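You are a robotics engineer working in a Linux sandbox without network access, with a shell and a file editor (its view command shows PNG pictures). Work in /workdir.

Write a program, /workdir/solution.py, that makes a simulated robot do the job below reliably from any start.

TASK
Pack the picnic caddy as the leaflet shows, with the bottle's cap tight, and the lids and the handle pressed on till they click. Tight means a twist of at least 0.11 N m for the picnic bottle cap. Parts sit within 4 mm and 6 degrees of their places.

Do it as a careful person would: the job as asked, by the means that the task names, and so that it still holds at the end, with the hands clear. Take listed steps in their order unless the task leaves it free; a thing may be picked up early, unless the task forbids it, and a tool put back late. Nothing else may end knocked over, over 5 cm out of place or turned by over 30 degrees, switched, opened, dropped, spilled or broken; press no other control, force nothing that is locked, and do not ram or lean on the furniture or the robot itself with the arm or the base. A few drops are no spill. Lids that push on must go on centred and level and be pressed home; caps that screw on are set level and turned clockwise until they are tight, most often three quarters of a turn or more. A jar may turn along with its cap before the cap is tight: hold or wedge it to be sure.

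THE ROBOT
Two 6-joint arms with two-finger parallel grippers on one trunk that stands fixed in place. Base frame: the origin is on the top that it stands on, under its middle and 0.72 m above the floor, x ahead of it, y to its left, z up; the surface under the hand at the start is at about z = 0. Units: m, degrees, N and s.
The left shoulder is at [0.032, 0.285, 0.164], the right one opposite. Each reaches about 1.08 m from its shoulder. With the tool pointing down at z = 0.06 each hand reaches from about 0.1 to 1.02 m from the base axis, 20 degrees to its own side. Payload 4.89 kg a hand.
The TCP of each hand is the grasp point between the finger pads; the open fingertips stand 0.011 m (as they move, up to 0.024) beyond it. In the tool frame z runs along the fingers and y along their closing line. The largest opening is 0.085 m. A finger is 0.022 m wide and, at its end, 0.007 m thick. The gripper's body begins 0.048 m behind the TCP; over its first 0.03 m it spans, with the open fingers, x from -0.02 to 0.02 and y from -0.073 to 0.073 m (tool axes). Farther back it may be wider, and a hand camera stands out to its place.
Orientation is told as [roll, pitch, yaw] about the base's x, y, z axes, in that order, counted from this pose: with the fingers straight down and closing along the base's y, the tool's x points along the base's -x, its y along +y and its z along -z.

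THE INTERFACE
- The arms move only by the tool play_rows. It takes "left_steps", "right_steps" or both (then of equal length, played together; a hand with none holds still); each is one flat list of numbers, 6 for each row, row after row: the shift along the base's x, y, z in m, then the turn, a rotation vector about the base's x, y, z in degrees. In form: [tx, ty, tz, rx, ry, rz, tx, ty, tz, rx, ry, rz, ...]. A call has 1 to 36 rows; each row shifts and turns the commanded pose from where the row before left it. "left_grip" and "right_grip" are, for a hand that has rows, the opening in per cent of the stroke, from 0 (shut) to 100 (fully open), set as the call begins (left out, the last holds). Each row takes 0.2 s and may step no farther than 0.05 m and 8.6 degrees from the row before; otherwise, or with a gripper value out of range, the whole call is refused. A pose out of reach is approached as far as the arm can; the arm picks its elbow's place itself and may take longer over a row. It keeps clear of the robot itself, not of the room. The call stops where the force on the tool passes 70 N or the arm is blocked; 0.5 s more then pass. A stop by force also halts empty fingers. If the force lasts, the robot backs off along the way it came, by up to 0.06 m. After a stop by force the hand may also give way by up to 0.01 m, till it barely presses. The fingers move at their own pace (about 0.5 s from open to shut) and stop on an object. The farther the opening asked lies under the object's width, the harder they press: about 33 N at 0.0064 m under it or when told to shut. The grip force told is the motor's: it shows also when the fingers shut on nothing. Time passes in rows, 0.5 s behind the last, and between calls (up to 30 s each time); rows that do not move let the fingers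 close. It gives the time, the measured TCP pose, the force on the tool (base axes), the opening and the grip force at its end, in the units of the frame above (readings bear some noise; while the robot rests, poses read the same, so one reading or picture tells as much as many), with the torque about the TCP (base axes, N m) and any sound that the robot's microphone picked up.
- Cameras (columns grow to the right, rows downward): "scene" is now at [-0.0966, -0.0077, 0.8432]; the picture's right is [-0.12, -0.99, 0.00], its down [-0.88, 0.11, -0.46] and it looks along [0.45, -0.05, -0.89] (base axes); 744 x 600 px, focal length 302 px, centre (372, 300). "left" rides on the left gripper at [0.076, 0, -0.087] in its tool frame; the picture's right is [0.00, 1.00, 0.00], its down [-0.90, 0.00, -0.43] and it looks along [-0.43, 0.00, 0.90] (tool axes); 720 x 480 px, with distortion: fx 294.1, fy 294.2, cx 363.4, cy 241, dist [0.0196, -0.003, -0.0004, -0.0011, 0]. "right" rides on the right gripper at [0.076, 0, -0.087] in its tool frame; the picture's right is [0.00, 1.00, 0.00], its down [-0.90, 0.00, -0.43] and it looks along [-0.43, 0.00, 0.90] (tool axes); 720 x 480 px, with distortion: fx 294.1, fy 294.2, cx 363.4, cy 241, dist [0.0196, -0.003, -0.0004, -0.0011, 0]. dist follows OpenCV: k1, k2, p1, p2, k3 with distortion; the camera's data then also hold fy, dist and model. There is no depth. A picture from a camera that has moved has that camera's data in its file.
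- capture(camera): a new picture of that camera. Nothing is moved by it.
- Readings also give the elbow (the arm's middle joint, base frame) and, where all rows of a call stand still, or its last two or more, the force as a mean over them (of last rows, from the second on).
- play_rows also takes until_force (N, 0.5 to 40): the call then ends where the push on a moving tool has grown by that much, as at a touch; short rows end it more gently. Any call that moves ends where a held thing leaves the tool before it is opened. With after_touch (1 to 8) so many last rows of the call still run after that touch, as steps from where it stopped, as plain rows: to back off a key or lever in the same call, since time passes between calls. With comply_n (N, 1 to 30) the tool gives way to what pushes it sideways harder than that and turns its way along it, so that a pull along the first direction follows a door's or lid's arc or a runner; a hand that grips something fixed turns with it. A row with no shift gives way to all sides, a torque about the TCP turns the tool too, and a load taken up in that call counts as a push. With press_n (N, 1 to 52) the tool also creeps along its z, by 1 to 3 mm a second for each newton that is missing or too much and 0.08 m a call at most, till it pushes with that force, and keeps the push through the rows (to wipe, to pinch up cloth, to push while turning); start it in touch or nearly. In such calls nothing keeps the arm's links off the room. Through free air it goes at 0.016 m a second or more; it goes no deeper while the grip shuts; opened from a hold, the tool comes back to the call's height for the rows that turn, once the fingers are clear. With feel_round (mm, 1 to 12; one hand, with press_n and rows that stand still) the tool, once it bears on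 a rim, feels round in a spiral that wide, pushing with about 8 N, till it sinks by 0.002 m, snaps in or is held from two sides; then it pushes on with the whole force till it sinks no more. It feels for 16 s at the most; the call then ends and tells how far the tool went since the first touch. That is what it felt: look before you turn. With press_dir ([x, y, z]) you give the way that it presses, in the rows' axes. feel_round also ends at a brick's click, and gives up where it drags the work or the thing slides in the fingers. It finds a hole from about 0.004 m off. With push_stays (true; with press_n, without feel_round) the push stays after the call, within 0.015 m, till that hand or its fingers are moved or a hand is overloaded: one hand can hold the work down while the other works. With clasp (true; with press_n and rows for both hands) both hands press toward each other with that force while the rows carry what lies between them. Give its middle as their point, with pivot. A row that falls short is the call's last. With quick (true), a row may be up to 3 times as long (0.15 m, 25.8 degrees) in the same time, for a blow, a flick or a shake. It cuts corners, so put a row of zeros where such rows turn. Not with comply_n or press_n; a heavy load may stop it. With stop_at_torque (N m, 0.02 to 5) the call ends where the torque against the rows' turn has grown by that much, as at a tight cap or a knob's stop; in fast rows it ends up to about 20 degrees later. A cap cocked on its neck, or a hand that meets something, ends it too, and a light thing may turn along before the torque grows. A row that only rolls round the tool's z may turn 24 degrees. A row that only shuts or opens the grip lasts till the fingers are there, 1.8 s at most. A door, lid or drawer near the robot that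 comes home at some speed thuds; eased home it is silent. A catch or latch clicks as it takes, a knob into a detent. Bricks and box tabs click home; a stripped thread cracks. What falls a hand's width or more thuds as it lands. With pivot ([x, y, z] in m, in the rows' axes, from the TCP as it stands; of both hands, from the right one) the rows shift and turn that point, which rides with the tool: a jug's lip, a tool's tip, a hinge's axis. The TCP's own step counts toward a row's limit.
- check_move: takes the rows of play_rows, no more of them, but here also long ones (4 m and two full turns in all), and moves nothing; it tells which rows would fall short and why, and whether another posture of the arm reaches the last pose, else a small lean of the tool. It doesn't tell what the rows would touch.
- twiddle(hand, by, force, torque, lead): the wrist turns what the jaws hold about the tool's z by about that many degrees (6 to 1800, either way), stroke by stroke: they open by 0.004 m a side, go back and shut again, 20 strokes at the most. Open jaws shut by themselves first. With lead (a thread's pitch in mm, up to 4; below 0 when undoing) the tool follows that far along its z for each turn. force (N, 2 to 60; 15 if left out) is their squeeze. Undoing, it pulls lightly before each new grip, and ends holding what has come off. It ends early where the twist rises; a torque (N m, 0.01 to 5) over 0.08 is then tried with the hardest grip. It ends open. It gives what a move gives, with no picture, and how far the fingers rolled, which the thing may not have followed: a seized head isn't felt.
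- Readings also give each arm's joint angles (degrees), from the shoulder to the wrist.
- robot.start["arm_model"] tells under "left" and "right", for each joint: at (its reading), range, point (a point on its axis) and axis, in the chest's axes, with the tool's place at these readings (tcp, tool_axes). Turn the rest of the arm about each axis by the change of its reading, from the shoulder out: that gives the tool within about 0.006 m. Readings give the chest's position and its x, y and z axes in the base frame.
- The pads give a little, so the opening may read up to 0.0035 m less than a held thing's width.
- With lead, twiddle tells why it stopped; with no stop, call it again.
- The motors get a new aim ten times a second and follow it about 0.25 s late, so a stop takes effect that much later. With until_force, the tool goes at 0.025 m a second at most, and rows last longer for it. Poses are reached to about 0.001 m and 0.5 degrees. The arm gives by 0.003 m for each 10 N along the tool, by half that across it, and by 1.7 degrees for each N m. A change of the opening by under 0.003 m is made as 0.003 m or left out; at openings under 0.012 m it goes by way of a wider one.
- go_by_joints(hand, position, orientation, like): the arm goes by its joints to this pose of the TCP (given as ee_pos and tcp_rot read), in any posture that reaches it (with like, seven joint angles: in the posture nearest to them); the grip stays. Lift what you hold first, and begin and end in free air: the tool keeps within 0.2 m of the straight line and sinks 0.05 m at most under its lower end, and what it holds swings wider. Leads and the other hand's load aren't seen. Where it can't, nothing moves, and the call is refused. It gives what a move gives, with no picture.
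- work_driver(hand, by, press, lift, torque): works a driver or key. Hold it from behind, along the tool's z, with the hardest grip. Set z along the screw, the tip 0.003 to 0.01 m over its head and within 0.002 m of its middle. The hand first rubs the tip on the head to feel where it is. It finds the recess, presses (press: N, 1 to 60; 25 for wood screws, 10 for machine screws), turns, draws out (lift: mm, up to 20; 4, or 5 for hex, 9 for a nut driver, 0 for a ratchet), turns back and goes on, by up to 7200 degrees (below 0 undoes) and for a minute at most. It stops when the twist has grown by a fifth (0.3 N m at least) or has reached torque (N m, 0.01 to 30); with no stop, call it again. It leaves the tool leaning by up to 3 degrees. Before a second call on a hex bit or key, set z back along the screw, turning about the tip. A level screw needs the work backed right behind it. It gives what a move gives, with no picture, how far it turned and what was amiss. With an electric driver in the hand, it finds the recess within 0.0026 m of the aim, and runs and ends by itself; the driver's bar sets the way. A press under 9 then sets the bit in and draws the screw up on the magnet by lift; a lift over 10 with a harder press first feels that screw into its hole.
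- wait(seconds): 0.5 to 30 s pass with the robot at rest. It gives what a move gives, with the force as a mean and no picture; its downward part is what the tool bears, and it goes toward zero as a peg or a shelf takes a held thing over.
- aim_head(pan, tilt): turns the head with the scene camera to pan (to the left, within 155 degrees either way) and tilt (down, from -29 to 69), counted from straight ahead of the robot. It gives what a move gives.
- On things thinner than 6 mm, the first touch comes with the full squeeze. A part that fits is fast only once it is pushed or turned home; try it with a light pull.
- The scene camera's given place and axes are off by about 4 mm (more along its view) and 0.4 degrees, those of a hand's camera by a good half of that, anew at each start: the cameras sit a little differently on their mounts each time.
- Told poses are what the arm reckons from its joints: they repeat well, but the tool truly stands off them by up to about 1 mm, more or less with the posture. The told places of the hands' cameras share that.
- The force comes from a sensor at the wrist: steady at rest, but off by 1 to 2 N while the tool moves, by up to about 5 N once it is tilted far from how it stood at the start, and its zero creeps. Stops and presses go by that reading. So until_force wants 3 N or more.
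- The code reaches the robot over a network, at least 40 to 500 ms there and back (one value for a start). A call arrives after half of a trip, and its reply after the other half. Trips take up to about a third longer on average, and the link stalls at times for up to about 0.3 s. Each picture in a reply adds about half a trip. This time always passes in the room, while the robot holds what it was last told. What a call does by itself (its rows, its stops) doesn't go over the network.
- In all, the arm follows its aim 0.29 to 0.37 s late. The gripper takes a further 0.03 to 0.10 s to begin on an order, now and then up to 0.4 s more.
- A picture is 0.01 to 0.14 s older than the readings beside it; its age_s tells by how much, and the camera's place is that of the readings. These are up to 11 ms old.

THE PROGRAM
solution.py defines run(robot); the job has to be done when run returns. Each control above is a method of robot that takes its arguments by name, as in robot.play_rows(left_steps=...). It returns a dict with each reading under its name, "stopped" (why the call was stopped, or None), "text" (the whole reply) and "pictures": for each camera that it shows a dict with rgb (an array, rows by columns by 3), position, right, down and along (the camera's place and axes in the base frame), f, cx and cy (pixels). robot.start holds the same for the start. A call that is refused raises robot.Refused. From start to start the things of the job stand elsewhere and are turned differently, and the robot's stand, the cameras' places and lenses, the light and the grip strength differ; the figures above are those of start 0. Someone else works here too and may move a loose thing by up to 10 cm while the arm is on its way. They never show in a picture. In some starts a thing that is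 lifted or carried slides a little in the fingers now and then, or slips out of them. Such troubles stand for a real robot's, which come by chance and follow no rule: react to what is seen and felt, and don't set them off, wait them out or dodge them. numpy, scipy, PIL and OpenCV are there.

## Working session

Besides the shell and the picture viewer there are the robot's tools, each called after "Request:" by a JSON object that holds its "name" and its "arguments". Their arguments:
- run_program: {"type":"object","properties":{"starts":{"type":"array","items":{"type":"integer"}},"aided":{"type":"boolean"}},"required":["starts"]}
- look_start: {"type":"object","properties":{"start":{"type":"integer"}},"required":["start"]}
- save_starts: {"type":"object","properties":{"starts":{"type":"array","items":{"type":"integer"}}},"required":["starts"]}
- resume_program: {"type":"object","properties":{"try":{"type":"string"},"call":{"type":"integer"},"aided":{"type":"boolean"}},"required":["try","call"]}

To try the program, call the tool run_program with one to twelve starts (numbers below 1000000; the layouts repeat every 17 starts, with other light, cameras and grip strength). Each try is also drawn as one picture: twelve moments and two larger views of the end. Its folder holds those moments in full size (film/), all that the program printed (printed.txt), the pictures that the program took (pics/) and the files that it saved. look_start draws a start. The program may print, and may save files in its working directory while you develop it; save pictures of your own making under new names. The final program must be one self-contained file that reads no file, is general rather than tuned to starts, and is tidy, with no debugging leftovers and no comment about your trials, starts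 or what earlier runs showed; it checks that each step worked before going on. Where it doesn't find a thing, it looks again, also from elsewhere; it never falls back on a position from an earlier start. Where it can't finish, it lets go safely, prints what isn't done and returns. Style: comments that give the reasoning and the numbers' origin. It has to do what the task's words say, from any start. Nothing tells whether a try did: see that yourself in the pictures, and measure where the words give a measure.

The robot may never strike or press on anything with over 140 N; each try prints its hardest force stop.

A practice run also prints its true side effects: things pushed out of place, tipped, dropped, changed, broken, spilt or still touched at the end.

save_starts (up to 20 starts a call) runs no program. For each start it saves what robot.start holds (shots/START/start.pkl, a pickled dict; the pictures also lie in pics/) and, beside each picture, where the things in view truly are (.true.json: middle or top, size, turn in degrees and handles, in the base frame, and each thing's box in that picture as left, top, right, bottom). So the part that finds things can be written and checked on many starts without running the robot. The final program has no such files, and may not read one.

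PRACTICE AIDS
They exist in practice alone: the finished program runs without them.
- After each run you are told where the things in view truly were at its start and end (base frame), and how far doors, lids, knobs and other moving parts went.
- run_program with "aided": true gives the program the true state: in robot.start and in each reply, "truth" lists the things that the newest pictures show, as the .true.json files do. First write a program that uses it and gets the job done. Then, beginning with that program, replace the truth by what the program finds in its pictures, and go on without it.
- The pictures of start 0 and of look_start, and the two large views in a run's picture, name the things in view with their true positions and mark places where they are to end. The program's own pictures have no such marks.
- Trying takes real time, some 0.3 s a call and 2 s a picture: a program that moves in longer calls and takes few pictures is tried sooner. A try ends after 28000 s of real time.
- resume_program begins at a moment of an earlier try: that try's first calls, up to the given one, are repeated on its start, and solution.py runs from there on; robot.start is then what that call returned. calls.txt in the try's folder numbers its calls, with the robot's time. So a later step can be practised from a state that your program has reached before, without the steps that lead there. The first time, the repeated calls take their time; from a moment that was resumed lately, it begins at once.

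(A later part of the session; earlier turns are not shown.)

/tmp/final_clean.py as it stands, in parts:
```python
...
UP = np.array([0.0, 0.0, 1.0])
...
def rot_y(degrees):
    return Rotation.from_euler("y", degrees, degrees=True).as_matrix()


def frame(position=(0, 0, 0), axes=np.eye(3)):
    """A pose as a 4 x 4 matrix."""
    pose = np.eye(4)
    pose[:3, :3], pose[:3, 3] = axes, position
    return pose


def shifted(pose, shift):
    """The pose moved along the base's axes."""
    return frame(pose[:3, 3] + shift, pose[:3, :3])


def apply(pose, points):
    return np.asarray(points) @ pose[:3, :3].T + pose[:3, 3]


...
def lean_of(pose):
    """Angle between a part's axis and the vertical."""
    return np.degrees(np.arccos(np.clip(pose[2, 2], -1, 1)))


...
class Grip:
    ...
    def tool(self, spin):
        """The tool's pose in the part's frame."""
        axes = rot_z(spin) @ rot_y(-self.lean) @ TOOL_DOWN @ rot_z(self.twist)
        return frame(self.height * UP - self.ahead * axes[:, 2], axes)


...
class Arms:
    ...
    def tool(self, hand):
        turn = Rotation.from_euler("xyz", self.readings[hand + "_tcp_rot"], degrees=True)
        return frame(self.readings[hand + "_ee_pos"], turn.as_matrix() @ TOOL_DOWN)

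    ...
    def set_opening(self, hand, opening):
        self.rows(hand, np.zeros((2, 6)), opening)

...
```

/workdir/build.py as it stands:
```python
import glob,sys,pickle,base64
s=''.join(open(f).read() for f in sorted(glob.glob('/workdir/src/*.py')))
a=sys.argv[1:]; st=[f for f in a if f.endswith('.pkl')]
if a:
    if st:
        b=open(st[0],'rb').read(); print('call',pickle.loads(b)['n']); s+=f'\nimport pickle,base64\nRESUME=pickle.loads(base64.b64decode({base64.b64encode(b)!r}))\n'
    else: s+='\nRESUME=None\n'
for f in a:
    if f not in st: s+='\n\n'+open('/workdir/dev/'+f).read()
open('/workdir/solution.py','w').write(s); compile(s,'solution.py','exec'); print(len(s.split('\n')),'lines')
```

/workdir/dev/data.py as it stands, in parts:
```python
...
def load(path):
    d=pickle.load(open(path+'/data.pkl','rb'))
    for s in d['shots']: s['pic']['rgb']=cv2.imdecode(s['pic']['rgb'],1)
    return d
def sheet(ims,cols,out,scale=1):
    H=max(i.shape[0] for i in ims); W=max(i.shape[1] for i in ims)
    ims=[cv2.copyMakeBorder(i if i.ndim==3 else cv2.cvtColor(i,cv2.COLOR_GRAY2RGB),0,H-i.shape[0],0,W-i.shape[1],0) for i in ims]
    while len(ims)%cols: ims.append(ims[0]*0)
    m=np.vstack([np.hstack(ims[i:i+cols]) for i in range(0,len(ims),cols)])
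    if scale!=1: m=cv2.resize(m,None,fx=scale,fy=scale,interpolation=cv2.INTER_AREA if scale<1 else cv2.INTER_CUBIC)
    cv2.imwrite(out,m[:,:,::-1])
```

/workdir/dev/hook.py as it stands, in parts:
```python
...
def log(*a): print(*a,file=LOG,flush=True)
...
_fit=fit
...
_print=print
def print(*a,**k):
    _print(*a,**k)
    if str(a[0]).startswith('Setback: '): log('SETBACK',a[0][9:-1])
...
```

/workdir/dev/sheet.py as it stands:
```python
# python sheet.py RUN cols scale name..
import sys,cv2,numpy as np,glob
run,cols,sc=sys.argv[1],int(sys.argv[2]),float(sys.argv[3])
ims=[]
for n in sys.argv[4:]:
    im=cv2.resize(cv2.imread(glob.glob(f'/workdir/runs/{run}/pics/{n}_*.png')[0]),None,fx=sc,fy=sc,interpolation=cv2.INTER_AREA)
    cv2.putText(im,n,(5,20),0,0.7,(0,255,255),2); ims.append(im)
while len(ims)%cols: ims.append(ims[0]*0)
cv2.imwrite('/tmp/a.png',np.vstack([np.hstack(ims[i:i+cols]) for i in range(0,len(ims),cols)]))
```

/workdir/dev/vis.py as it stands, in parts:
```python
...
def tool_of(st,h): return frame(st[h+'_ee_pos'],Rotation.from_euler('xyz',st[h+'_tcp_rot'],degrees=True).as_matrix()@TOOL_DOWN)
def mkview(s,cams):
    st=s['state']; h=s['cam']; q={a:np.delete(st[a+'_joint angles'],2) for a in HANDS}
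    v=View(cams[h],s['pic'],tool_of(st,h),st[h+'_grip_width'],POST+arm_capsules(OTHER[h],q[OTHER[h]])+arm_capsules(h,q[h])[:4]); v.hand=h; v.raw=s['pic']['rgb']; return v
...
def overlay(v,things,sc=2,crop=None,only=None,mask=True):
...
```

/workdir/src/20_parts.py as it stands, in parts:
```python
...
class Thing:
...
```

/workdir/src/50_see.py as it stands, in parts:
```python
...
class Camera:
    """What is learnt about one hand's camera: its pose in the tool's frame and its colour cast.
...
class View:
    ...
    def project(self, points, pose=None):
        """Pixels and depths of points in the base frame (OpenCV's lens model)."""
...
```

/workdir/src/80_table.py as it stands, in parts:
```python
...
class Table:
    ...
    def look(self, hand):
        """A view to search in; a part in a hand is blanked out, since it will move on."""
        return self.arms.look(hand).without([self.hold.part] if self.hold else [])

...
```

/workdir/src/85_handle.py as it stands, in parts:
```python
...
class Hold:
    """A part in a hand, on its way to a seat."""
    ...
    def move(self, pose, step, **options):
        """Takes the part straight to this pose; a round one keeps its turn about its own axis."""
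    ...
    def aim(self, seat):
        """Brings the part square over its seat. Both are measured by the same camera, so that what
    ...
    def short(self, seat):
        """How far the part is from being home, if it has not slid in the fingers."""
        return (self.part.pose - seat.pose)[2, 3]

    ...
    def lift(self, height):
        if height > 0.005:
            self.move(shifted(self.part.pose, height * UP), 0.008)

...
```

```bash
cd /workdir && grep -n capture runs/045_start227/calls.txt | sed -n 70,100p; ls runs/045_start227/pics | grep png | sort -n | sed -n 70,130p | tr '\n' ' '; head -5 runs/045_start227/calls.txt; sed -n 350,400p runs/045_start227/calls.txt
```

```text
301:301 570.5 s capture
303:303 573.2 s capture
310:310 585.0 s capture
314:314 590.2 s capture
316:316 591.6 s capture
322:322 604.8 s capture
324:324 607.5 s capture
331:331 616.5 s capture
333:333 619.2 s capture
345:345 640.1 s capture
347:347 641.5 s capture
353:353 651.6 s capture
355:355 654.3 s capture
366:366 671.6 s capture
368:368 673.0 s capture
374:374 682.5 s capture
376:376 685.0 s capture
389:389 709.8 s capture
391:391 711.3 s capture
397:397 725.9 s capture
399:399 729.1 s capture
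406:406 739.3 s capture
408:408 742.0 s capture
485:485 843.9 s capture
487:487 846.5 s capture
635:635 1039.2 s capture
637:637 1041.8 s capture
644:644 1050.8 s capture
646:646 1053.4 s capture
723:723 1154.5 s capture
725:725 1157.2 s capture
324_right.png 330_left.png 332_left.png 338_left.png 340_left.png 348_left.png 352_left.png 354_left.png 360_left.png 362_left.png 370_left.png 372_left.png 384_left.png 386_left.png 393_left.png 395_left.png 406_left.png 408_left.png 415_left.png 417_left.png 430_right.png 432_right.png 439_right.png 441_right.png 448_right.png 450_right.png 529_right.png 531_right.png 683_right.png 685_right.png 693_right.png 695_right.png 773_right.png 775_right.png 926_right.png 928_right.png 936_right.png 938_right.png 1016_right.png 1018_right.png 1168_right.png 1171_right.png 1178_right.png 1180_right.png 1258_right.png 1260_right.png 1410_right.png 1412_right.png 1419_right.png 1421_right.png 1499_right.png 1501_right.png 1651_right.png 1653_right.png 1660_right.png 1662_right.png 1740_right.png 1742_right.png 1891_right.png 1893_right.png 1900_right.png 1 1.7 s play_rows
2 2.8 s play_rows
3 2.8 s check_move
4 8.1 s play_rows
5 8.1 s capture
350 647.7 s play_rows
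351 647.9 s check_move
352 651.5 s play_rows
353 651.6 s capture
354 654.2 s play_rows
355 654.3 s capture
356 656.0 s play_rows
357 657.3 s play_rows
358 658.5 s play_rows
359 660.8 s play_rows
360 662.7 s play_rows
361 664.6 s play_rows
362 666.5 s play_rows
363 668.7 s play_rows
364 668.7 s check_move
365 671.6 s play_rows
366 671.6 s capture
367 673.0 s play_rows
368 673.0 s capture
369 675.5 s play_rows
370 676.8 s play_rows
371 679.1 s play_rows
372 679.2 s check_move
373 682.5 s play_rows
374 682.5 s capture
375 685.0 s play_rows
376 685.0 s capture
377 686.8 s play_rows
378 688.0 s play_rows
379 689.3 s play_rows
380 691.5 s play_rows
381 693.4 s play_rows
382 695.3 s play_rows
383 696.9 s play_rows
384 698.8 s play_rows
385 704.6 s play_rows
386 705.9 s play_rows
387 705.9 s check_move
388 709.8 s play_rows
389 709.8 s capture
390 711.3 s play_rows
391 711.3 s capture
392 714.2 s play_rows
393 715.5 s play_rows
394 717.8 s play_rows
395 717.9 s check_move
396 725.8 s play_rows
397 725.9 s capture
398 729.1 s play_rows
399 729.1 s capture
400 731.5 s play_rows
```

```bash
cd /workdir && cat > solution.py <<'EOF'
import numpy as np
def run(robot):
    np.set_printoptions(precision=4,suppress=True,linewidth=200)
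    r=robot.wait(seconds=0.5)
    print({k:r[k] for k in r if k.startswith('right_')})
    for cam in ('right','scene'):
        c=robot.capture(camera=cam)
        for t in c['truth']:
            if 'handle' in t['name'] or t['name']=='picnic caddy': print(cam,t)
EOF
```

```text
(no output)
```

Request:
{"name": "resume_program", "arguments": {"try": "045_start227", "call": 402, "aided": true}}

```text
start 227: the program ran to its end; ended at 736 s after 3 calls; force stops 0; side effects: picnic handle is still touched; picture: runs/047_start227/film.png
truly, at the start (base frame, m): picnic caddy middle [0.466, -0.039, 0.018], turned 89.0 degrees; small picnic tub middle [0.2, 0.204, 0.025], turned 16.0 degrees; medium picnic tub middle [0.294, 0.364, 0.03], turned 9.0 degrees; large picnic tub middle [0.346, 0.268, 0.035], turned 20.0 degrees; picnic bottle middle [0.234, 0.022, 0.083], turned -75.0 degrees; picnic beaker middle [0.156, -0.097, 0.034], turned -7.0 degrees; picnic beaker middle [0.493, 0.204, 0.034], turned 86.0 degrees; picnic fork middle [0.282, -0.356, 0.074], turned -90.0 degrees; picnic spoon middle [0.278, -0.304, 0.073], turned -90.0 degrees; small tub lid middle [0.516, 0.321, 0.007], turned -157.0 degrees; medium tub lid middle [0.292, 0.135, 0.007], turned -150.0 degrees; large tub lid middle [0.403, 0.139, 0.007], turned -118.0 degrees; picnic bottle cap middle [0.339, 0.049, 0.011], turned 172.0 degrees; caddy handle middle [0.42, -0.35, 0.108], turned -90.0 degrees; leaflet middle [0.666, 0.318, 0.133], turned -92.0 degrees
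truly, at the end (base frame, m): picnic caddy middle [0.466, -0.039, 0.018], turned 89.0 degrees; medium picnic tub middle [0.51, -0.039, 0.036], turned -12.0 degrees; large picnic tub middle [0.51, 0.04, 0.041], turned 59.0 degrees; picnic bottle middle [0.425, -0.117, 0.089], turned -127.0 degrees; picnic beaker middle [0.427, 0.043, 0.04], turned 14.0 degrees; picnic beaker middle [0.428, 0.042, 0.077], turned 88.0 degrees; picnic fork middle [0.416, -0.06, 0.075], turned 89.0 degrees; picnic spoon middle [0.415, -0.016, 0.074], turned 89.0 degrees; small tub lid middle [0.509, -0.119, 0.053], turned 68.0 degrees; medium tub lid middle [0.51, -0.039, 0.063], turned 149.0 degrees; large tub lid middle [0.51, 0.04, 0.073], turned -171.0 degrees; picnic bottle cap middle [0.425, -0.117, 0.165], turned 140.0 degrees; caddy handle middle [0.467, -0.041, 0.141], turned 90.0 degrees; leaflet middle [0.666, 0.318, 0.133], turned -92.0 degrees
{'right_ee_pos': [0.4661, -0.0424, 0.2477], 'right_tcp_rot': [-0.1, -9.7, 89.6], 'right_force': [0.3, 1.4, -1.5], 'right_mean force': [0.32, 1.23, -1.6], 'right_ft_torque': [-0.19, 0.04, 0.02], 'right_grip_width': 0.0109, 'right_finger_force': 23.2, 'right_joint angles': [25.0, 4.5, 0.0, 101.6, 110.4, 81.3, -64.3], 'right_elbow': [0.0869, -0.399, 0.5881]}
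right {'name': 'picnic caddy', 'centre': [0.466, -0.039, 0.018], 'size': [0.24, 0.16, 0.036], 'yaw': 89.0, 'tilt': 0, 'foot_top_z': [0.0, 0.036]}
right {'name': 'caddy handle', 'centre': [0.467, -0.041, 0.141], 'size': [0.101, 0.024, 0.203], 'yaw': 90.0, 'tilt': 0, 'foot_top_z': [0.039, 0.242]}
scene {'name': 'picnic caddy', 'centre': [0.466, -0.039, 0.018], 'size': [0.24, 0.16, 0.036], 'yaw': 89.0, 'tilt': 0, 'foot_top_z': [0.0, 0.036]}
scene {'name': 'caddy handle', 'centre': [0.467, -0.041, 0.141], 'size': [0.101, 0.024, 0.203], 'yaw': 90.0, 'tilt': 0, 'foot_top_z': [0.039, 0.242]}
```

```bash
cd /workdir && export OMP_NUM_THREADS=1 && python build.py && cat dev/lib.py && python dev/sheet.py 045_start227 2 1.0 432 439 441 448 && cat runs/045_start227/pics/439_right.json && sed -n '/^GRIPS/,/^}/p' src/40_plan.py && grep -n "class Grip" -A32 src/40_plan.py
```

```text
2093 lines
import sys,glob,time; sys.path.insert(0,'/workdir/dev')
for _f in sorted(glob.glob('/workdir/src/*.py')): exec(compile(open(_f).read(),_f,'exec'))
from data import *
from layouts import RUNS,KIND,truth
import pickle
np.set_printoptions(precision=3,suppress=True,linewidth=170)
def true_things(T):
    out=[]
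    for t in T:
        k={'box':'gift box'}.get(t['kind'],t['kind']); c=np.array(t['centre'])
        R=rot_z(t['yaw'])
        if t['tilt']>45: R=rot_z(t['yaw']-90)@rot_y(90)
        th=Thing(k,frame(c,R)); th.pose=frame(c-R[:,2]*th.height/2,R); out.append(th)
        if k in FLAT: out.append(Thing('rack',frame(c*[1,1,0],R)))
    return out
_a=np.radians(25.5); MOUNT=frame([0.0757,0,-0.087],np.array([[0,1,0],[-np.cos(_a),0,-np.sin(_a)],[-np.sin(_a),0,np.cos(_a)]]).T)
_Camera=Camera
class Camera(_Camera):
    def __init__(s): s.seat=MOUNT.copy(); s.greys=[]
{"position": [0.4654, -0.1328, 0.3739], "right": [-1.0, 0.0071, -0.0042], "down": [0.0033, 0.8129, 0.5823], "along": [0.0075, 0.5823, -0.8129], "f": 294.1, "cx": 363.4, "cy": 241.0, "fy": 294.2, "dist": [0.0196, -0.003, -0.0004, -0.0011, 0], "model": "radial", "age_s": 0.036}GRIPS = {
    "bottle": top_grips(32, 147, (0, 20, 40)) + top_grips(56, 88, (30, 45, 60), cost=0.5),
    "cap": top_grips(41, 5, (0, 15, 30, 45)),
    "beaker": top_grips(54, 46, (0, 20, 32, 45, 60)),
    "small tub": top_grips(42, 36, (0, 20, 32, 45, 60)),
    "medium tub": top_grips(48, 42, (0, 20, 32, 45, 60)),
    "large tub": top_grips(54, 50, (0, 20, 32, 45, 60)),
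    "small lid": top_grips(49, 3, (0, 15, 30, 45)),
    "medium lid": top_grips(55, 3, (0, 15, 30, 45)),
    "large lid": top_grips(61, 3, (0, 15, 30, 45)),
    "fork": top_grips(4, 108, (0, 10, 20, 30), BY_FACES) + edge_grips(12, 50, (40, 50, 60), 0.8),
    "spoon": top_grips(6, 106, (0, 10, 20, 30), BY_FACES) + edge_grips(12, 50, (40, 50, 60), 0.8),
    "handle": top_grips(11.5, 184, (0, 10, 20, 30), BY_FACES) + edge_grips(32, 112, (40, 50, 60), 5),
}
6:class Grip:
7-    """A way to hold a part: where it is so wide (mm), with the tool's axis meeting the part's so
8-    high up (mm) and so deep behind the fingertips (mm). The tool leans about its closing line
9-    (above 0: the camera's side sinks) and may be twisted about its own axis."""
10-
11-    def __init__(self, width, height, deep, lean, spins, cost=0.0, room=22, twist=0):
12-        self.width, self.height, self.lean, self.spins, self.twist = width * MM, height * MM, lean, spins, twist
13-        self.cost = cost
14-        self.approach = min(self.width + room * MM, STROKE)
15-        self.release = min(self.width + 0.012, self.approach)
16-        self.ahead = tip_reach(self.width - 0.002) - deep * MM  # from the TCP to where the axes meet
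17-        self.by_edges = spins is BY_EDGES
18-
19-    def tool(self, spin):
20-        """The tool's pose in the part's frame."""
21-        axes = rot_z(spin) @ rot_y(-self.lean) @ TOOL_DOWN @ rot_z(self.twist)
22-        return frame(self.height * UP - self.ahead * axes[:, 2], axes)
23-
24-
25-ALL_ROUND, BY_FACES, BY_EDGES = np.arange(0, 360, 10), (0, 180), (90, 270)
26-
27-
28-def both_ways(leans):
29-    """The leans to either side, each with the size of its cosine and its sine."""
30-    return [(lean, abs(np.cos(np.radians(lean))), abs(np.sin(np.radians(lean))))
31-            for lean in sorted({*leans, *(-lean for lean in leans)})]
32-
33-
34-def top_grips(width, low, leans, spins=ALL_ROUND, cost=0.0):
35-    """Grips with the lowest corner of the 22 mm wide pads so high on the part."""
36-    return [Grip(width, low + 8 * cos + 11 * sin, 8, lean, spins, cost) for lean, cos, sin in both_ways(leans)]
37-
38-
```

View /tmp/a.png

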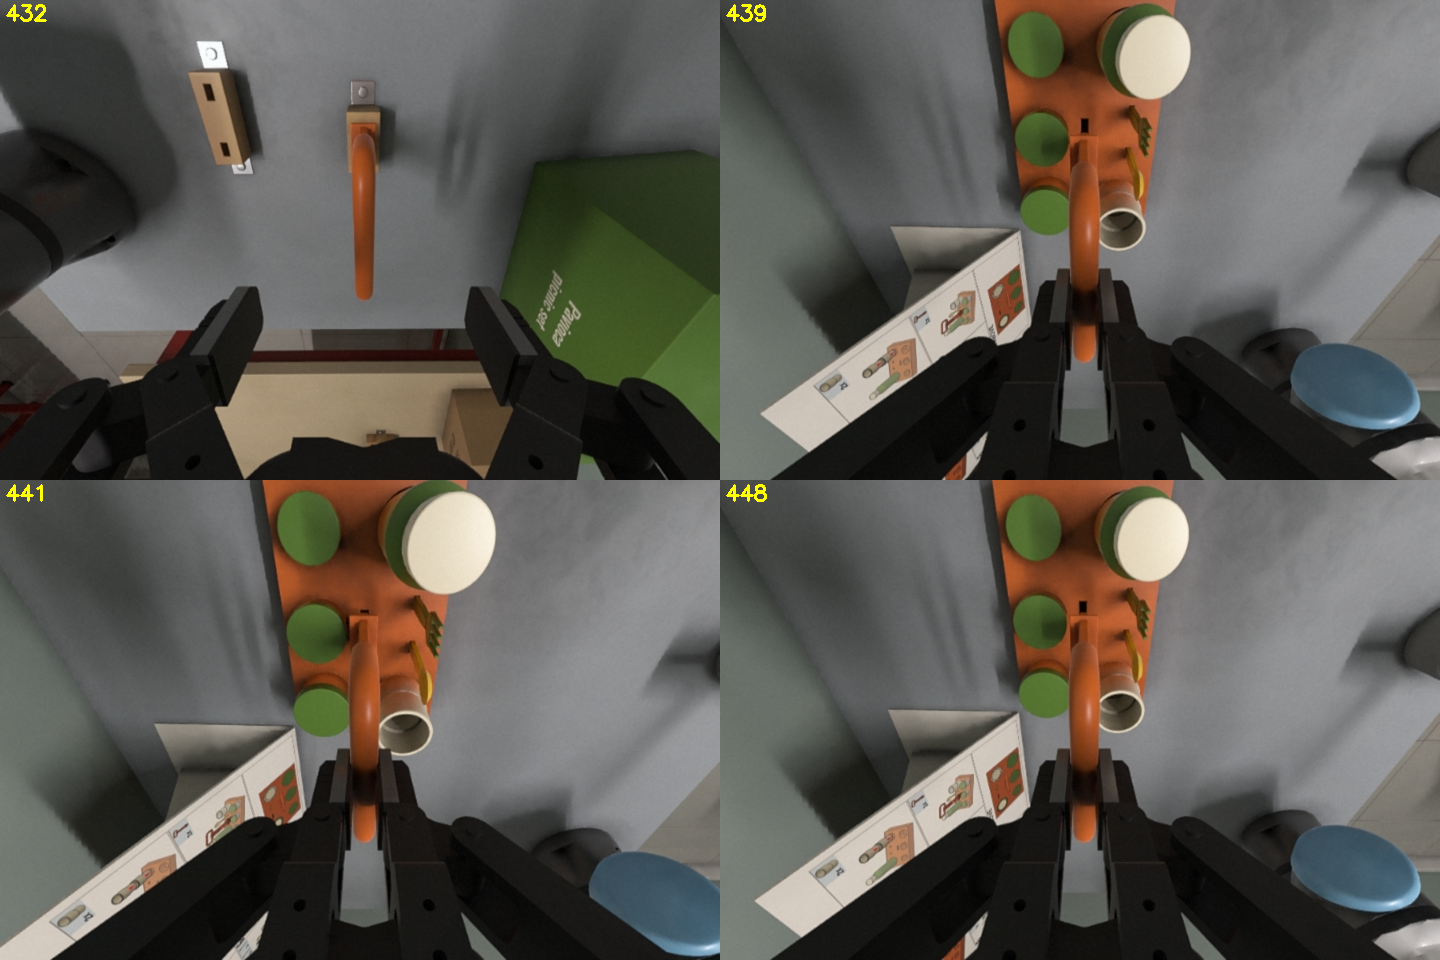

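```bash
cd /workdir && grep -o "w=[0-9.]*/[0-9]*" runs/046_start227/log.txt | awk -F/ '$2>5' | sort | uniq -c | sort -rn | head -14; ls runs/*/state2.pkl; cat src/70_arms.py
```

```text
     11 w=10.9/23
     10 w=60.5/28
     10 w=40.3/28
      8 w=54.2/28
      8 w=53.2/28
      8 w=41.6/28
      7 w=53.6/28
      7 w=5.6/34
      7 w=47.3/28
      7 w=31.8/35
      7 w=3.8/32
      6 w=48.6/31
      4 w=53.6/30
      4 w=48.6/32
runs/010_start15/state2.pkl
runs/014_start15/state2.pkl
runs/019_start6/state2.pkl
runs/019_start7/state2.pkl
runs/020_start0/state2.pkl
runs/020_start13/state2.pkl
runs/020_start7/state2.pkl
runs/023_start38/state2.pkl
runs/023_start46/state2.pkl
runs/024_start53/state2.pkl
runs/024_start54/state2.pkl
runs/024_start64/state2.pkl
runs/027_start69/state2.pkl
runs/027_start76/state2.pkl
runs/027_start77/state2.pkl
runs/027_start78/state2.pkl
runs/030_start15/state2.pkl
runs/030_start16/state2.pkl
runs/030_start3/state2.pkl
runs/031_start100/state2.pkl
runs/031_start101/state2.pkl
runs/031_start87/state2.pkl
runs/031_start90/state2.pkl
runs/031_start96/state2.pkl
runs/031_start99/state2.pkl
runs/032_start4/state2.pkl
runs/032_start8/state2.pkl
runs/035_start10/state2.pkl
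runs/035_start2/state2.pkl
runs/035_start6/state2.pkl
runs/035_start7/state2.pkl
runs/035_start9/state2.pkl
runs/036_start11/state2.pkl
runs/036_start5/state2.pkl
runs/037_start10/state2.pkl
runs/037_start7/state2.pkl
runs/039_start205/state2.pkl
runs/040_start205/state2.pkl
runs/040_start208/state2.pkl
runs/040_start7/state2.pkl
runs/043_start12/state2.pkl
runs/043_start219/state2.pkl
runs/043_start3/state2.pkl
runs/043_start8/state2.pkl
runs/046_start227/state2.pkl


# ======================================================================================
# Driving the robot
# ======================================================================================
class Setback(Exception):
    """Something went otherwise than planned; the step is begun afresh from what is then seen."""

    weight = 1


class Impasse(Setback):
    """Every way has been tried, so one more round is the most that may help."""

    weight = 4


def steps_between(poses):
    """The rows that lead from each pose to the next."""
    turns = Rotation.from_matrix(poses[1:, :3, :3] @ poses[:-1, :3, :3].transpose(0, 2, 1))
    return np.c_[np.diff(poses[:, :3, 3], axis=0), turns.as_rotvec(degrees=True)]


class Arms:
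    """The robot's controls in terms of poses and paths, with its latest readings."""

    def __init__(self, robot):
        self.robot, self.readings = robot, robot.start
        self.cameras = {hand: Camera(robot.start["pictures"][hand], self.tool(hand)) for hand in HANDS}
        self.sunk = {}  # after a push: how much deeper than the tool its commanded pose lies
        self.clicks = 0  # how many have been heard

    def call(self, control, **arguments):
        try:
            self.readings = getattr(self.robot, control)(**arguments)
        except self.robot.Refused as refusal:
            raise Setback(f"the robot refused a move: {refusal}") from refusal
        self.clicks += any(sound in str(self.readings.get("heard")) for sound in ("snap", "click"))
        return self.readings

    def joints(self, hand):
        return np.delete(self.readings[hand + "_joint angles"], 2)  # the third reading is a dummy

    def tool(self, hand):
        turn = Rotation.from_euler("xyz", self.readings[hand + "_tcp_rot"], degrees=True)
        return frame(self.readings[hand + "_ee_pos"], turn.as_matrix() @ TOOL_DOWN)

    def opening(self, hand):
        return self.readings[hand + "_grip_width"]

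    def capsules(self, hand):
        """The rest of the robot, as it now stands in this hand's way."""
        return POST + arm_capsules(OTHER[hand], self.joints(OTHER[hand]))

    def rows(self, hand, rows, opening=None, **options):
        """Plays rows of steps and tells why they were stopped, if they were."""
        if opening is not None:
            options[hand + "_grip"] = float(np.clip(100 * opening / STROKE, 0, 100))
        reply = self.call("play_rows", **{hand + "_steps": np.ravel(rows).tolist()}, **options)
        return reply["stopped"] or next((words for words in ("out of reach", "leant on something")
                                         if words in reply["text"]), None)

    def through(self, hand, poses, opening=None, **options):
        """Takes the tool through the poses, one a row, and lets it come to rest."""
        for batch in np.array_split(poses, np.arange(35, len(poses), 35)):
            start = shifted(self.tool(hand), -self.sunk.pop(hand, 0) * UP)
            stopped = self.rows(hand, steps_between(np.array([start, *batch, batch[-1]])), opening, **options)
            if stopped:
                return stopped
        return None

    def straight(self, hand, goal, step=0.012, opening=None, **options):
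        """Takes the tool to the goal in a straight line, in steps of at most that length."""
        start = self.tool(hand)
        shift, turn = goal[:3, 3] - start[:3, 3], Rotation.from_matrix(goal[:3, :3] @ start[:3, :3].T)
        count = int(max(np.linalg.norm(shift) / step, np.degrees(turn.magnitude()) / 3)) + 1
        poses = [frame(start[:3, 3] + share * shift, (turn ** share).as_matrix() @ start[:3, :3])
                 for share in np.arange(1, count + 1) / count]
        return self.through(hand, poses, opening, **options)

    def allows(self, hand, *paths):
        """Whether the robot, which keeps its own distance from itself, would follow these paths
        of joint angles one after the other."""
        picked = [path[np.linspace(-1, len(path) - 1, 36 // len(paths) + 1).astype(int)[1:]] for path in paths]
        poses = np.array([self.tool(hand), *arm_chain(hand, np.vstack(picked))[0]])
        try:
            reply = self.robot.check_move(**{hand + "_steps": steps_between(poses).ravel().tolist()})
        except self.robot.Refused:
            return False
        return "fall short" not in reply["text"]

    def follow(self, sweep, path):
        """Plays a path of joint angles: at 0.2 m/s in the open, and down to a third of that where
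        room is tight, because the arm lags behind its rows and so cuts corners."""
        if abs(path[-1] - path[0]).max() < 0.5:
            return
        poses = arm_chain(sweep.hand, path)[0]
        shifts, turns = np.linalg.norm(steps_between(poses).reshape(-1, 2, 3), axis=2).T
        rows = np.max([shifts / 0.04, turns / 7, abs(np.diff(path, axis=0)).max(1) / 9], axis=0)
        tight = 1 - sweep.slack(path).min(1).clip(0) / sweep.AMPLE
        clock = np.r_[0, np.cumsum(rows * (1 + tight[1:] + tight[:-1]))]
        middles = np.arange(np.ceil(clock[-1]) + 2) + 0.5
        ticks = np.cumsum(np.minimum(np.minimum(middles, middles[::-1]) / 2, 1))  # eased over two rows at each end
        ticks *= clock[-1] / ticks[-1]
        joints = np.stack([np.interp(ticks, clock, angles) for angles in path.T], 1)
        stopped = self.through(sweep.hand, arm_chain(sweep.hand, joints)[0])
        if stopped:
            raise Setback(f"the {sweep.hand} arm was stopped on its way: {stopped}")

    def set_opening(self, hand, opening):
        self.rows(hand, np.zeros((2, 6)), opening)

    def press(self, hand, force, rows, **options):
        """Plays rows while pushing straight down. Arm and pads give by 0.4 mm a newton."""
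        stopped = self.rows(hand, rows, press_n=force, press_dir=[0, 0, -1], **options)
        self.sunk[hand] = 0 if stopped else 0.0004 * force  # a stop sets the command to where the tool is
        return stopped

    def look(self, hand):
        picture = self.robot.capture(camera=hand)["pictures"][hand]
        own = arm_capsules(hand, self.joints(hand))[:4]
        return View(self.cameras[hand], picture, self.tool(hand), self.opening(hand), self.capsules(hand) + own)
```

```bash
cd /workdir && for f in runs/*/log.txt; do if grep -q "== pack the handle" $f; then echo "$f $(sed -n '/== pack the handle/,$p' $f | grep -m1 '   plan') F=$(sed -n '/== pack the handle/,$p' $f | grep -o 'w=1[01][0-9.]*/[0-9]*' | head -1) tries=$(sed -n '/== pack the handle/,$p' $f | grep -c '   short')"; fi; done | tail -50
```

```text
runs/019_start6/log.txt    plan right lean 10 cost 1.32 F=w=10.9/26 tries=1
runs/019_start7/log.txt    plan right lean 10 cost 1.23 F=w=10.8/29 tries=28
runs/020_start0/log.txt    plan right lean 10 cost 1.19 F=w=10.9/19 tries=1
runs/020_start13/log.txt    plan right lean 10 cost 1.25 F=w=10.7/20 tries=1
runs/020_start7/log.txt    plan right lean 10 cost 1.23 F=w=10.8/29 tries=1
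runs/023_start38/log.txt    plan left lean 10 cost 1.44 F=w=10.9/24 tries=1
runs/023_start46/log.txt    plan right lean 10 cost 1.2 F=w=10.7/23 tries=1
runs/024_start53/log.txt    plan right lean 10 cost 1.29 F=w=10.7/21 tries=1
runs/024_start54/log.txt    plan right lean 10 cost 1.22 F=w=10.8/21 tries=1
runs/024_start64/log.txt    plan right lean 10 cost 1.25 F=w=10.8/32 tries=1
runs/027_start69/log.txt    plan right lean 10 cost 1.19 F=w=10.7/16 tries=1
runs/027_start76/log.txt    plan right lean 10 cost 1.14 F=w=10.8/20 tries=1
runs/027_start77/log.txt    plan right lean 10 cost 1.26 F=w=10.8/26 tries=1
runs/027_start78/log.txt    plan right lean 10 cost 1.21 F=w=10.9/28 tries=1
runs/030_start15/log.txt    plan right lean 10 cost 1.12 F=w=10.9/27 tries=1
runs/030_start16/log.txt    plan right lean 20 cost 1.5 F=w=10.7/20 tries=0
runs/030_start3/log.txt    plan right lean 10 cost 1.21 F=w=10.8/24 tries=1
runs/031_start100/log.txt    plan right lean 10 cost 1.12 F=w=10.9/33 tries=1
runs/031_start101/log.txt    plan right lean 20 cost 1.48 F=w=10.8/28 tries=2
runs/031_start87/log.txt    plan right lean 10 cost 1.28 F=w=10.9/24 tries=1
runs/031_start90/log.txt    plan right lean 10 cost 1.13 F=w=10.9/28 tries=1
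runs/031_start96/log.txt    plan right lean 10 cost 1.16 F=w=10.7/31 tries=1
runs/031_start99/log.txt    plan right lean 10 cost 1.26 F=w=10.9/25 tries=1
runs/032_start4/log.txt    plan left lean 10 cost 1.44 F=w=10.8/20 tries=3
runs/032_start8/log.txt    plan right lean 10 cost 1.12 F=w=10.8/24 tries=7
runs/035_start10/log.txt    plan right lean 10 cost 1.22 F=w=10.9/29 tries=2
runs/035_start2/log.txt    plan right lean 10 cost 1.29 F=w=10.9/32 tries=1
runs/035_start6/log.txt    plan right lean 10 cost 1.32 F=w=10.9/25 tries=3
runs/035_start7/log.txt    plan right lean 10 cost 1.22 F=w=10.8/30 tries=3
runs/035_start9/log.txt    plan right lean 10 cost 1.26 F=w=10.8/24 tries=1
runs/036_start11/log.txt    plan right lean 10 cost 1.17 F=w=10.8/17 tries=1
runs/036_start5/log.txt    plan right lean 10 cost 1.14 F=w=10.9/20 tries=3
runs/037_start10/log.txt    plan right lean 10 cost 1.21 F=w=10.9/29 tries=2
runs/037_start7/log.txt    plan right lean 10 cost 1.23 F=w=10.8/28 tries=3
runs/039_start205/log.txt    plan right lean 10 cost 1.18 F=w=10.8/28 tries=1
runs/040_start205/log.txt    plan right lean 10 cost 1.18 F=w=10.8/28 tries=25
runs/040_start208/log.txt    plan left lean 10 cost 1.44 F=w=10.9/34 tries=25
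runs/040_start7/log.txt    plan right lean 10 cost 1.23 F=w=10.8/29 tries=21
runs/046_start227/log.txt    plan right lean 10 cost 1.32 F=w=10.9/23 tries=1
```

```bash
cd /workdir && export OMP_NUM_THREADS=1 && cat > dev/roll.py <<'EOF'
def measure(self,label):
    self.lift(self.seat.rise-self.short(self.seat))
    view=self.arms.look(self.hand); tool=self.arms.tool(self.hand); pads=tool@self.pads
    self.part.pose=tool@self.within
    pose,share,n=_fit(self.part,[view],self.table.things,[2,1,0.3,3,1,0.5],(9,6,4,2,1.5),pads)
    self.within=np.linalg.inv(tool)@pose; self.part.pose=pose
    foot=(self.within[:3,3]-self.taken[:3,3])*1000
    tr=[np.array(t['centre']) for t in SPY.truth if t['kind']=='handle']
    true=((apply(np.linalg.inv(tool),tr[0])-apply(self.taken,0.1025*UP))*1000).round(1) if tr else None
    _print(label,'foot in tool',foot.round(1),'share',round(share,2),'true mid',true,'F',self.arms.readings[self.hand+'_finger_force'])
def touches(self,seat,step,count,label):
    for i in range(count):
        self.move(shifted(seat.pose,(seat.depth+0.012)*UP),0.006,until_force=8)
        spot=apply(seat.pose,[0.006*(-1)**i,0.003*(-1)**(i//2),0])
        for h in (seat.depth+0.008,seat.depth+0.005,seat.depth+0.002):
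            if self.move(frame(spot+h*UP,self.part.pose[:3,:3]),0.002,until_force=4): break
        else: self.move(shifted(self.part.pose,-0.012*UP),step,until_force=4)
        log('   touch F',self.arms.readings[self.hand+'_force'],'short',self.short(seat)*1000)
        self.lift(seat.depth+0.012-self.short(seat))
        if i%4==3: measure(self,f'{label} {i+1}')
_insert=Hold.insert
def insert(self,seat):
    self.aim(seat); measure(self,'start')
    touches(self,seat,0.002,12,'A')
    self.arms.set_opening(self.hand,0); self.arms.set_opening(self.hand,0); measure(self,'shut')
    touches(self,seat,0.002,12,'B')
    touches(self,seat,0.0008,12,'C')
    self.taken=self.within
    _insert(self,seat)
Hold.insert=insert
EOF
python build.py hook.py roll.py runs/046_start227/state2.pkl
```

```text
call 355
2221 lines
```

Request:
{"name": "resume_program", "arguments": {"try": "046_start227", "call": 355, "aided": true}}

```text
start 227: the program ran to its end; ended at 1100 s after 298 calls; force stops 0; side effects: none; picture: runs/048_start227/film.png
truly, at the start (base frame, m): picnic caddy middle [0.466, -0.039, 0.018], turned 89.0 degrees; small picnic tub middle [0.2, 0.204, 0.025], turned 16.0 degrees; medium picnic tub middle [0.294, 0.364, 0.03], turned 9.0 degrees; large picnic tub middle [0.346, 0.268, 0.035], turned 20.0 degrees; picnic bottle middle [0.234, 0.022, 0.083], turned -75.0 degrees; picnic beaker middle [0.156, -0.097, 0.034], turned -7.0 degrees; picnic beaker middle [0.493, 0.204, 0.034], turned 86.0 degrees; picnic fork middle [0.282, -0.356, 0.074], turned -90.0 degrees; picnic spoon middle [0.278, -0.304, 0.073], turned -90.0 degrees; small tub lid middle [0.516, 0.321, 0.007], turned -157.0 degrees; medium tub lid middle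 [0.292, 0.135, 0.007], turned -150.0 degrees; large tub lid middle [0.403, 0.139, 0.007], turned -118.0 degrees; picnic bottle cap middle [0.339, 0.049, 0.011], turned 172.0 degrees; caddy handle middle [0.42, -0.35, 0.108], turned -90.0 degrees; leaflet middle [0.666, 0.318, 0.133], turned -92.0 degrees
truly, at the end (base frame, m): picnic caddy middle [0.466, -0.039, 0.018], turned 89.0 degrees; small picnic tub middle [0.509, -0.119, 0.031], turned -135.0 degrees; medium picnic tub middle [0.51, -0.038, 0.036], turned -12.0 degrees; large picnic tub middle [0.51, 0.041, 0.041], turned -55.0 degrees; picnic bottle middle [0.426, -0.117, 0.089], turned -119.0 degrees; picnic beaker middle [0.426, 0.041, 0.04], turned -33.0 degrees; picnic beaker middle [0.426, 0.041, 0.077], turned 46.0 degrees; picnic fork middle [0.416, -0.06, 0.075], turned 89.0 degrees; picnic spoon middle [0.418, -0.017, 0.074], turned 89.0 degrees; small tub lid middle [0.509, -0.119, 0.053], turned 65.0 degrees; medium tub lid middle [0.51, -0.038, 0.063], turned 150.0 degrees; large tub lid middle [0.51, 0.041, 0.073], turned -169.0 degrees; picnic bottle cap middle [0.426, -0.117, 0.165], turned 154.0 degrees; caddy handle middle [0.466, -0.039, 0.11], turned 89.0 degrees
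start foot in tool [-1.9 -0.9  0.4] share 0.81 true mid [ 0.3 -1.  -0.2] F 22.5
A 4 foot in tool [-1.5  0.4  0.3] share 0.77 true mid [ 0.4 -0.6 -0.1] F 22.9
A 8 foot in tool [-1.4  0.9  0.3] share 0.77 true mid [ 0.1  0.1 -0.7] F 23.3
A 12 foot in tool [-1.1  1.5  0.3] share 0.79 true mid [ 0.9  0.5 -0.2] F 22.5
shut foot in tool [-1.1  1.5  0.3] share 0.79 true mid [ 0.9  0.5 -0.3] F 23.2
B 4 foot in tool [-0.9  2.1  0.3] share 0.81 true mid [ 0.4  0.8 -0.8] F 36.2
B 8 foot in tool [-0.9  3.1  0.3] share 0.78 true mid [ 1.3  0.1 -0.7] F 35.8
B 12 foot in tool [-0.5  3.7  0.2] share 0.8 true mid [ 1.6  1.  -0.6] F 35.0
C 4 foot in tool [-0.4  4.2  0.2] share 0.79 true mid [ 1.3  1.8 -0.9] F 36.0
C 8 foot in tool [-0.4  4.4  0.2] share 0.77 true mid [ 1.   1.4 -0.5] F 35.7
C 12 foot in tool [-2.2  4.7  0.4] share 0.75 true mid [ 0.9  1.2 -4.8] F 35.3
The caddy is packed.
calls 653 shots 19 sim 1100s real 836s
```

```bash
cd /workdir && export OMP_NUM_THREADS=1 && python build.py >/dev/null && cat dev/data.py | head -30 && cat > dev/t_bias.py <<'EOF'
from vis import *
import os
out=[]
for f in sorted(glob.glob('/workdir/runs/0[2-4]*/data.pkl')):
    try: D=pickle.load(open(f,'rb'))
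    except Exception: continue
    for s in D['shots']:
        if s['tag']!='handle' or 'fits' not in s or not s['truth']: continue
        F=s['fits']; st=s['state']; h=s['cam']
        hf=[x for x in F if x['kind']=='handle' and len(x['doubt'])==6 and list(x['doubt'])[0]==2.0]
        if not hf or st[h+'_grip_width']>0.013: continue
        cf=[x for x in F if x['kind']=='caddy']
        T={t['kind']:t for t in s['truth']}
        if 'handle' not in T or 'caddy' not in T or not cf: continue
        tool=tool_of(st,h); x=tool[:3,0]*[1,1,0]; x/=np.linalg.norm(x); y=np.cross(UP,x); B=np.array([x,y,UP])
        hb,ha=hf[0]['before'],hf[0]['after']
        tm=np.array(T['handle']['centre'])
        eb=B@(apply(hb,0.1015*UP)-tm)*1000; ea=B@(apply(ha,0.1015*UP)-tm)*1000
        ec=B@(apply(cf[-1]['after'],0.018*UP)-T['caddy']['centre'])*1000
        df=B@(ha[:3,3]-hb[:3,3])*1000
        print(f.split('/')[-2].ljust(14),h[0],'before',eb.round(1),'after',ea.round(1),'caddy',ec.round(1),'foot moved',df.round(1),'share',round(hf[0]['share'],2),'lean',round(lean_of(tool@frame(axes=rot_y(180)))))
        out.append(np.r_[eb,ea,ec,df]); 
        s['run']=f.split('/')[-2]; pickle.dump(s,open(f"/tmp/hs_{s['run']}.pkl",'wb'))
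        break
out=np.array(out); print(np.median(out,0).round(2)); print((1.48*np.median(abs(out-np.median(out,0)),0)).round(2))
EOF
cd dev && python t_bias.py
```

```text
import pickle,cv2,numpy as np,glob
def load(path):
    d=pickle.load(open(path+'/data.pkl','rb'))
    for s in d['shots']: s['pic']['rgb']=cv2.imdecode(s['pic']['rgb'],1)
    return d
def sheet(ims,cols,out,scale=1):
    H=max(i.shape[0] for i in ims); W=max(i.shape[1] for i in ims)
    ims=[cv2.copyMakeBorder(i if i.ndim==3 else cv2.cvtColor(i,cv2.COLOR_GRAY2RGB),0,H-i.shape[0],0,W-i.shape[1],0) for i in ims]
    while len(ims)%cols: ims.append(ims[0]*0)
    m=np.vstack([np.hstack(ims[i:i+cols]) for i in range(0,len(ims),cols)])
    if scale!=1: m=cv2.resize(m,None,fx=scale,fy=scale,interpolation=cv2.INTER_AREA if scale<1 else cv2.INTER_CUBIC)
    cv2.imwrite(out,m[:,:,::-1])
020_start0     r before [-1.6 -0.8 -1.6] after [-1.3 -1.1 -1.6] caddy [-0.6 -1.1 -0.1] foot moved [ 0.7  0.  -0. ] share 0.75 lean 10
020_start13    r before [ 0.6  0.1 -1.2] after [ 0.6 -0.  -1.2] caddy [ 0.1 -0.1 -0.2] foot moved [ 0.  -0.4  0. ] share 0.64 lean 10
020_start7     r before [ 0.3  0.5 -0.8] after [ 0.2  0.6 -0.8] caddy [-0.5  1.4 -0.2] foot moved [-0.3  0.  -0. ] share 0.73 lean 10
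023_start38    l before [-0.6  0.1 -0.9] after [ 0.3 -0.1 -1. ] caddy [ 1.1  0.5 -0.1] foot moved [ 1.5  0.2 -0.1] share 0.7 lean 10
023_start46    r before [ 0.6  0.4 -1.4] after [ 0.9  0.6 -1.4] caddy [-0.1  1.2 -0. ] foot moved [ 0.5  0.6 -0. ] share 0.63 lean 10
030_start15    r before [ 0.5  0.  -1.7] after [ 0.7  0.6 -1.7] caddy [ 0.6 -0.  -0.4] foot moved [0.5 0.1 0. ] share 0.73 lean 10
030_start3     r before [-0.9  0.1 -0. ] after [-0.8  0.3 -0.1] caddy [0.7 0.3 0.4] foot moved [-0. -0. -0.] share 0.66 lean 10
035_start10    r before [0.4 0.3 0.4] after [0.9 0.5 0.4] caddy [ 0.3  0.5 -0.1] foot moved [ 0.7  0.4 -0. ] share 0.72 lean 10
035_start2     r before [-1.2 -0.2 -0.8] after [-0.6 -0.2 -0.9] caddy [ 1.4 -0.6  0.3] foot moved [ 0.8  0.1 -0.1] share 0.74 lean 10
035_start9     r before [-0.1 -0.4  0.3] after [ 0.5 -0.1  0.3] caddy [ 0.1  0.2 -0.3] foot moved [ 1.   1.  -0.1] share 0.78 lean 10
036_start11    r before [-0.  -0.5 -1. ] after [-0.2 -0.4 -1. ] caddy [-0.7  0.1 -0. ] foot moved [-0.3 -0.5  0. ] share 0.76 lean 10
037_start10    r before [-0.   0.9  0.7] after [-1.5  0.1  0.9] caddy [ 0.6 -0.3  0.2] foot moved [-2.1 -1.5  0.2] share 0.69 lean 10
039_start205   r before [-1.4  0.1 -1.2] after [-0.3 -0.1 -1.2] caddy [ 0.3  0.2 -0.1] foot moved [2.  0.7 0. ] share 0.59 lean 10
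040_start205   r before [ 5.2  0.1 -1.4] after [ 5.3  0.4 -1.4] caddy [ 0.3  0.9 -0.1] foot moved [ 0.3  0.4 -0. ] share 0.48 lean 13
040_start208   l before [ 6.1  0.6 -0.9] after [ 4.2  0.8 -0.6] caddy [-0.3  0.3 -0.3] foot moved [-2.7  0.3  0.3] share 0.5 lean 14
040_start7     r before [ 4.8  0.8 -1.8] after [ 3.5  0.7 -1.7] caddy [ 0.1  1.1 -0.3] foot moved [-2.3 -0.   0.1] share 0.65 lean 13
046_start227   r before [-0.1 -0.4 -0.7] after [ 1.  -0.3 -0.8] caddy [ 0.2 -0.4  0.2] foot moved [ 1.4  1.  -0.1] share 0.76 lean 10
048_start227   r before [ 0.1 -1.4 -1.4] after [-0.9 -0.9 -1.4] caddy [ 0.  -0.3  0.1] foot moved [-1.9  0.8  0. ] share 0.8 lean 10
[ 0.04  0.12 -0.94  0.39  0.03 -0.97  0.18  0.21 -0.09  0.4   0.15 -0.01]
[0.84 0.51 0.69 0.97 0.61 0.65 0.56 0.6  0.27 0.93 0.33 0.05]
```

```bash
cd /workdir/dev && export OMP_NUM_THREADS=1 && cat > t_hv.py <<'EOF'
from vis import *
def get(run):
    s=pickle.load(open(f'/tmp/hs_{run}.pkl','rb')); s['pic']['rgb']=cv2.imdecode(s['pic']['rgb'],1)
    c=Camera(); c.seat=s['seat']; v=mkview(s,{s['cam']:c})
    f=[x for x in s['fits'] if x['kind']=='handle'][0]
    things=[Thing(k,p) for k,p in s['things'] if k!='handle']
    return s,v,f,things
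if __name__=='__main__':
    ims=[]
    for run in sys.argv[1:]:
        s,v,f,things=get(run); t=Thing('handle',f['after'])
        p=v.project(apply(t.pose,0.028*UP))[0]
        im=overlay(v,things+[t],sc=4,only=[t],mask=False); x=int(p[0]*4); 
        ims.append(im[int(p[1]*4)-120:int(p[1]*4)+880,x-160:x+160])
    sheet(ims,len(ims),'/tmp/a.png')
EOF
python t_hv.py 046_start227 048_start227 037_start10 039_start205 023_start38
```

```text
(no output)
```

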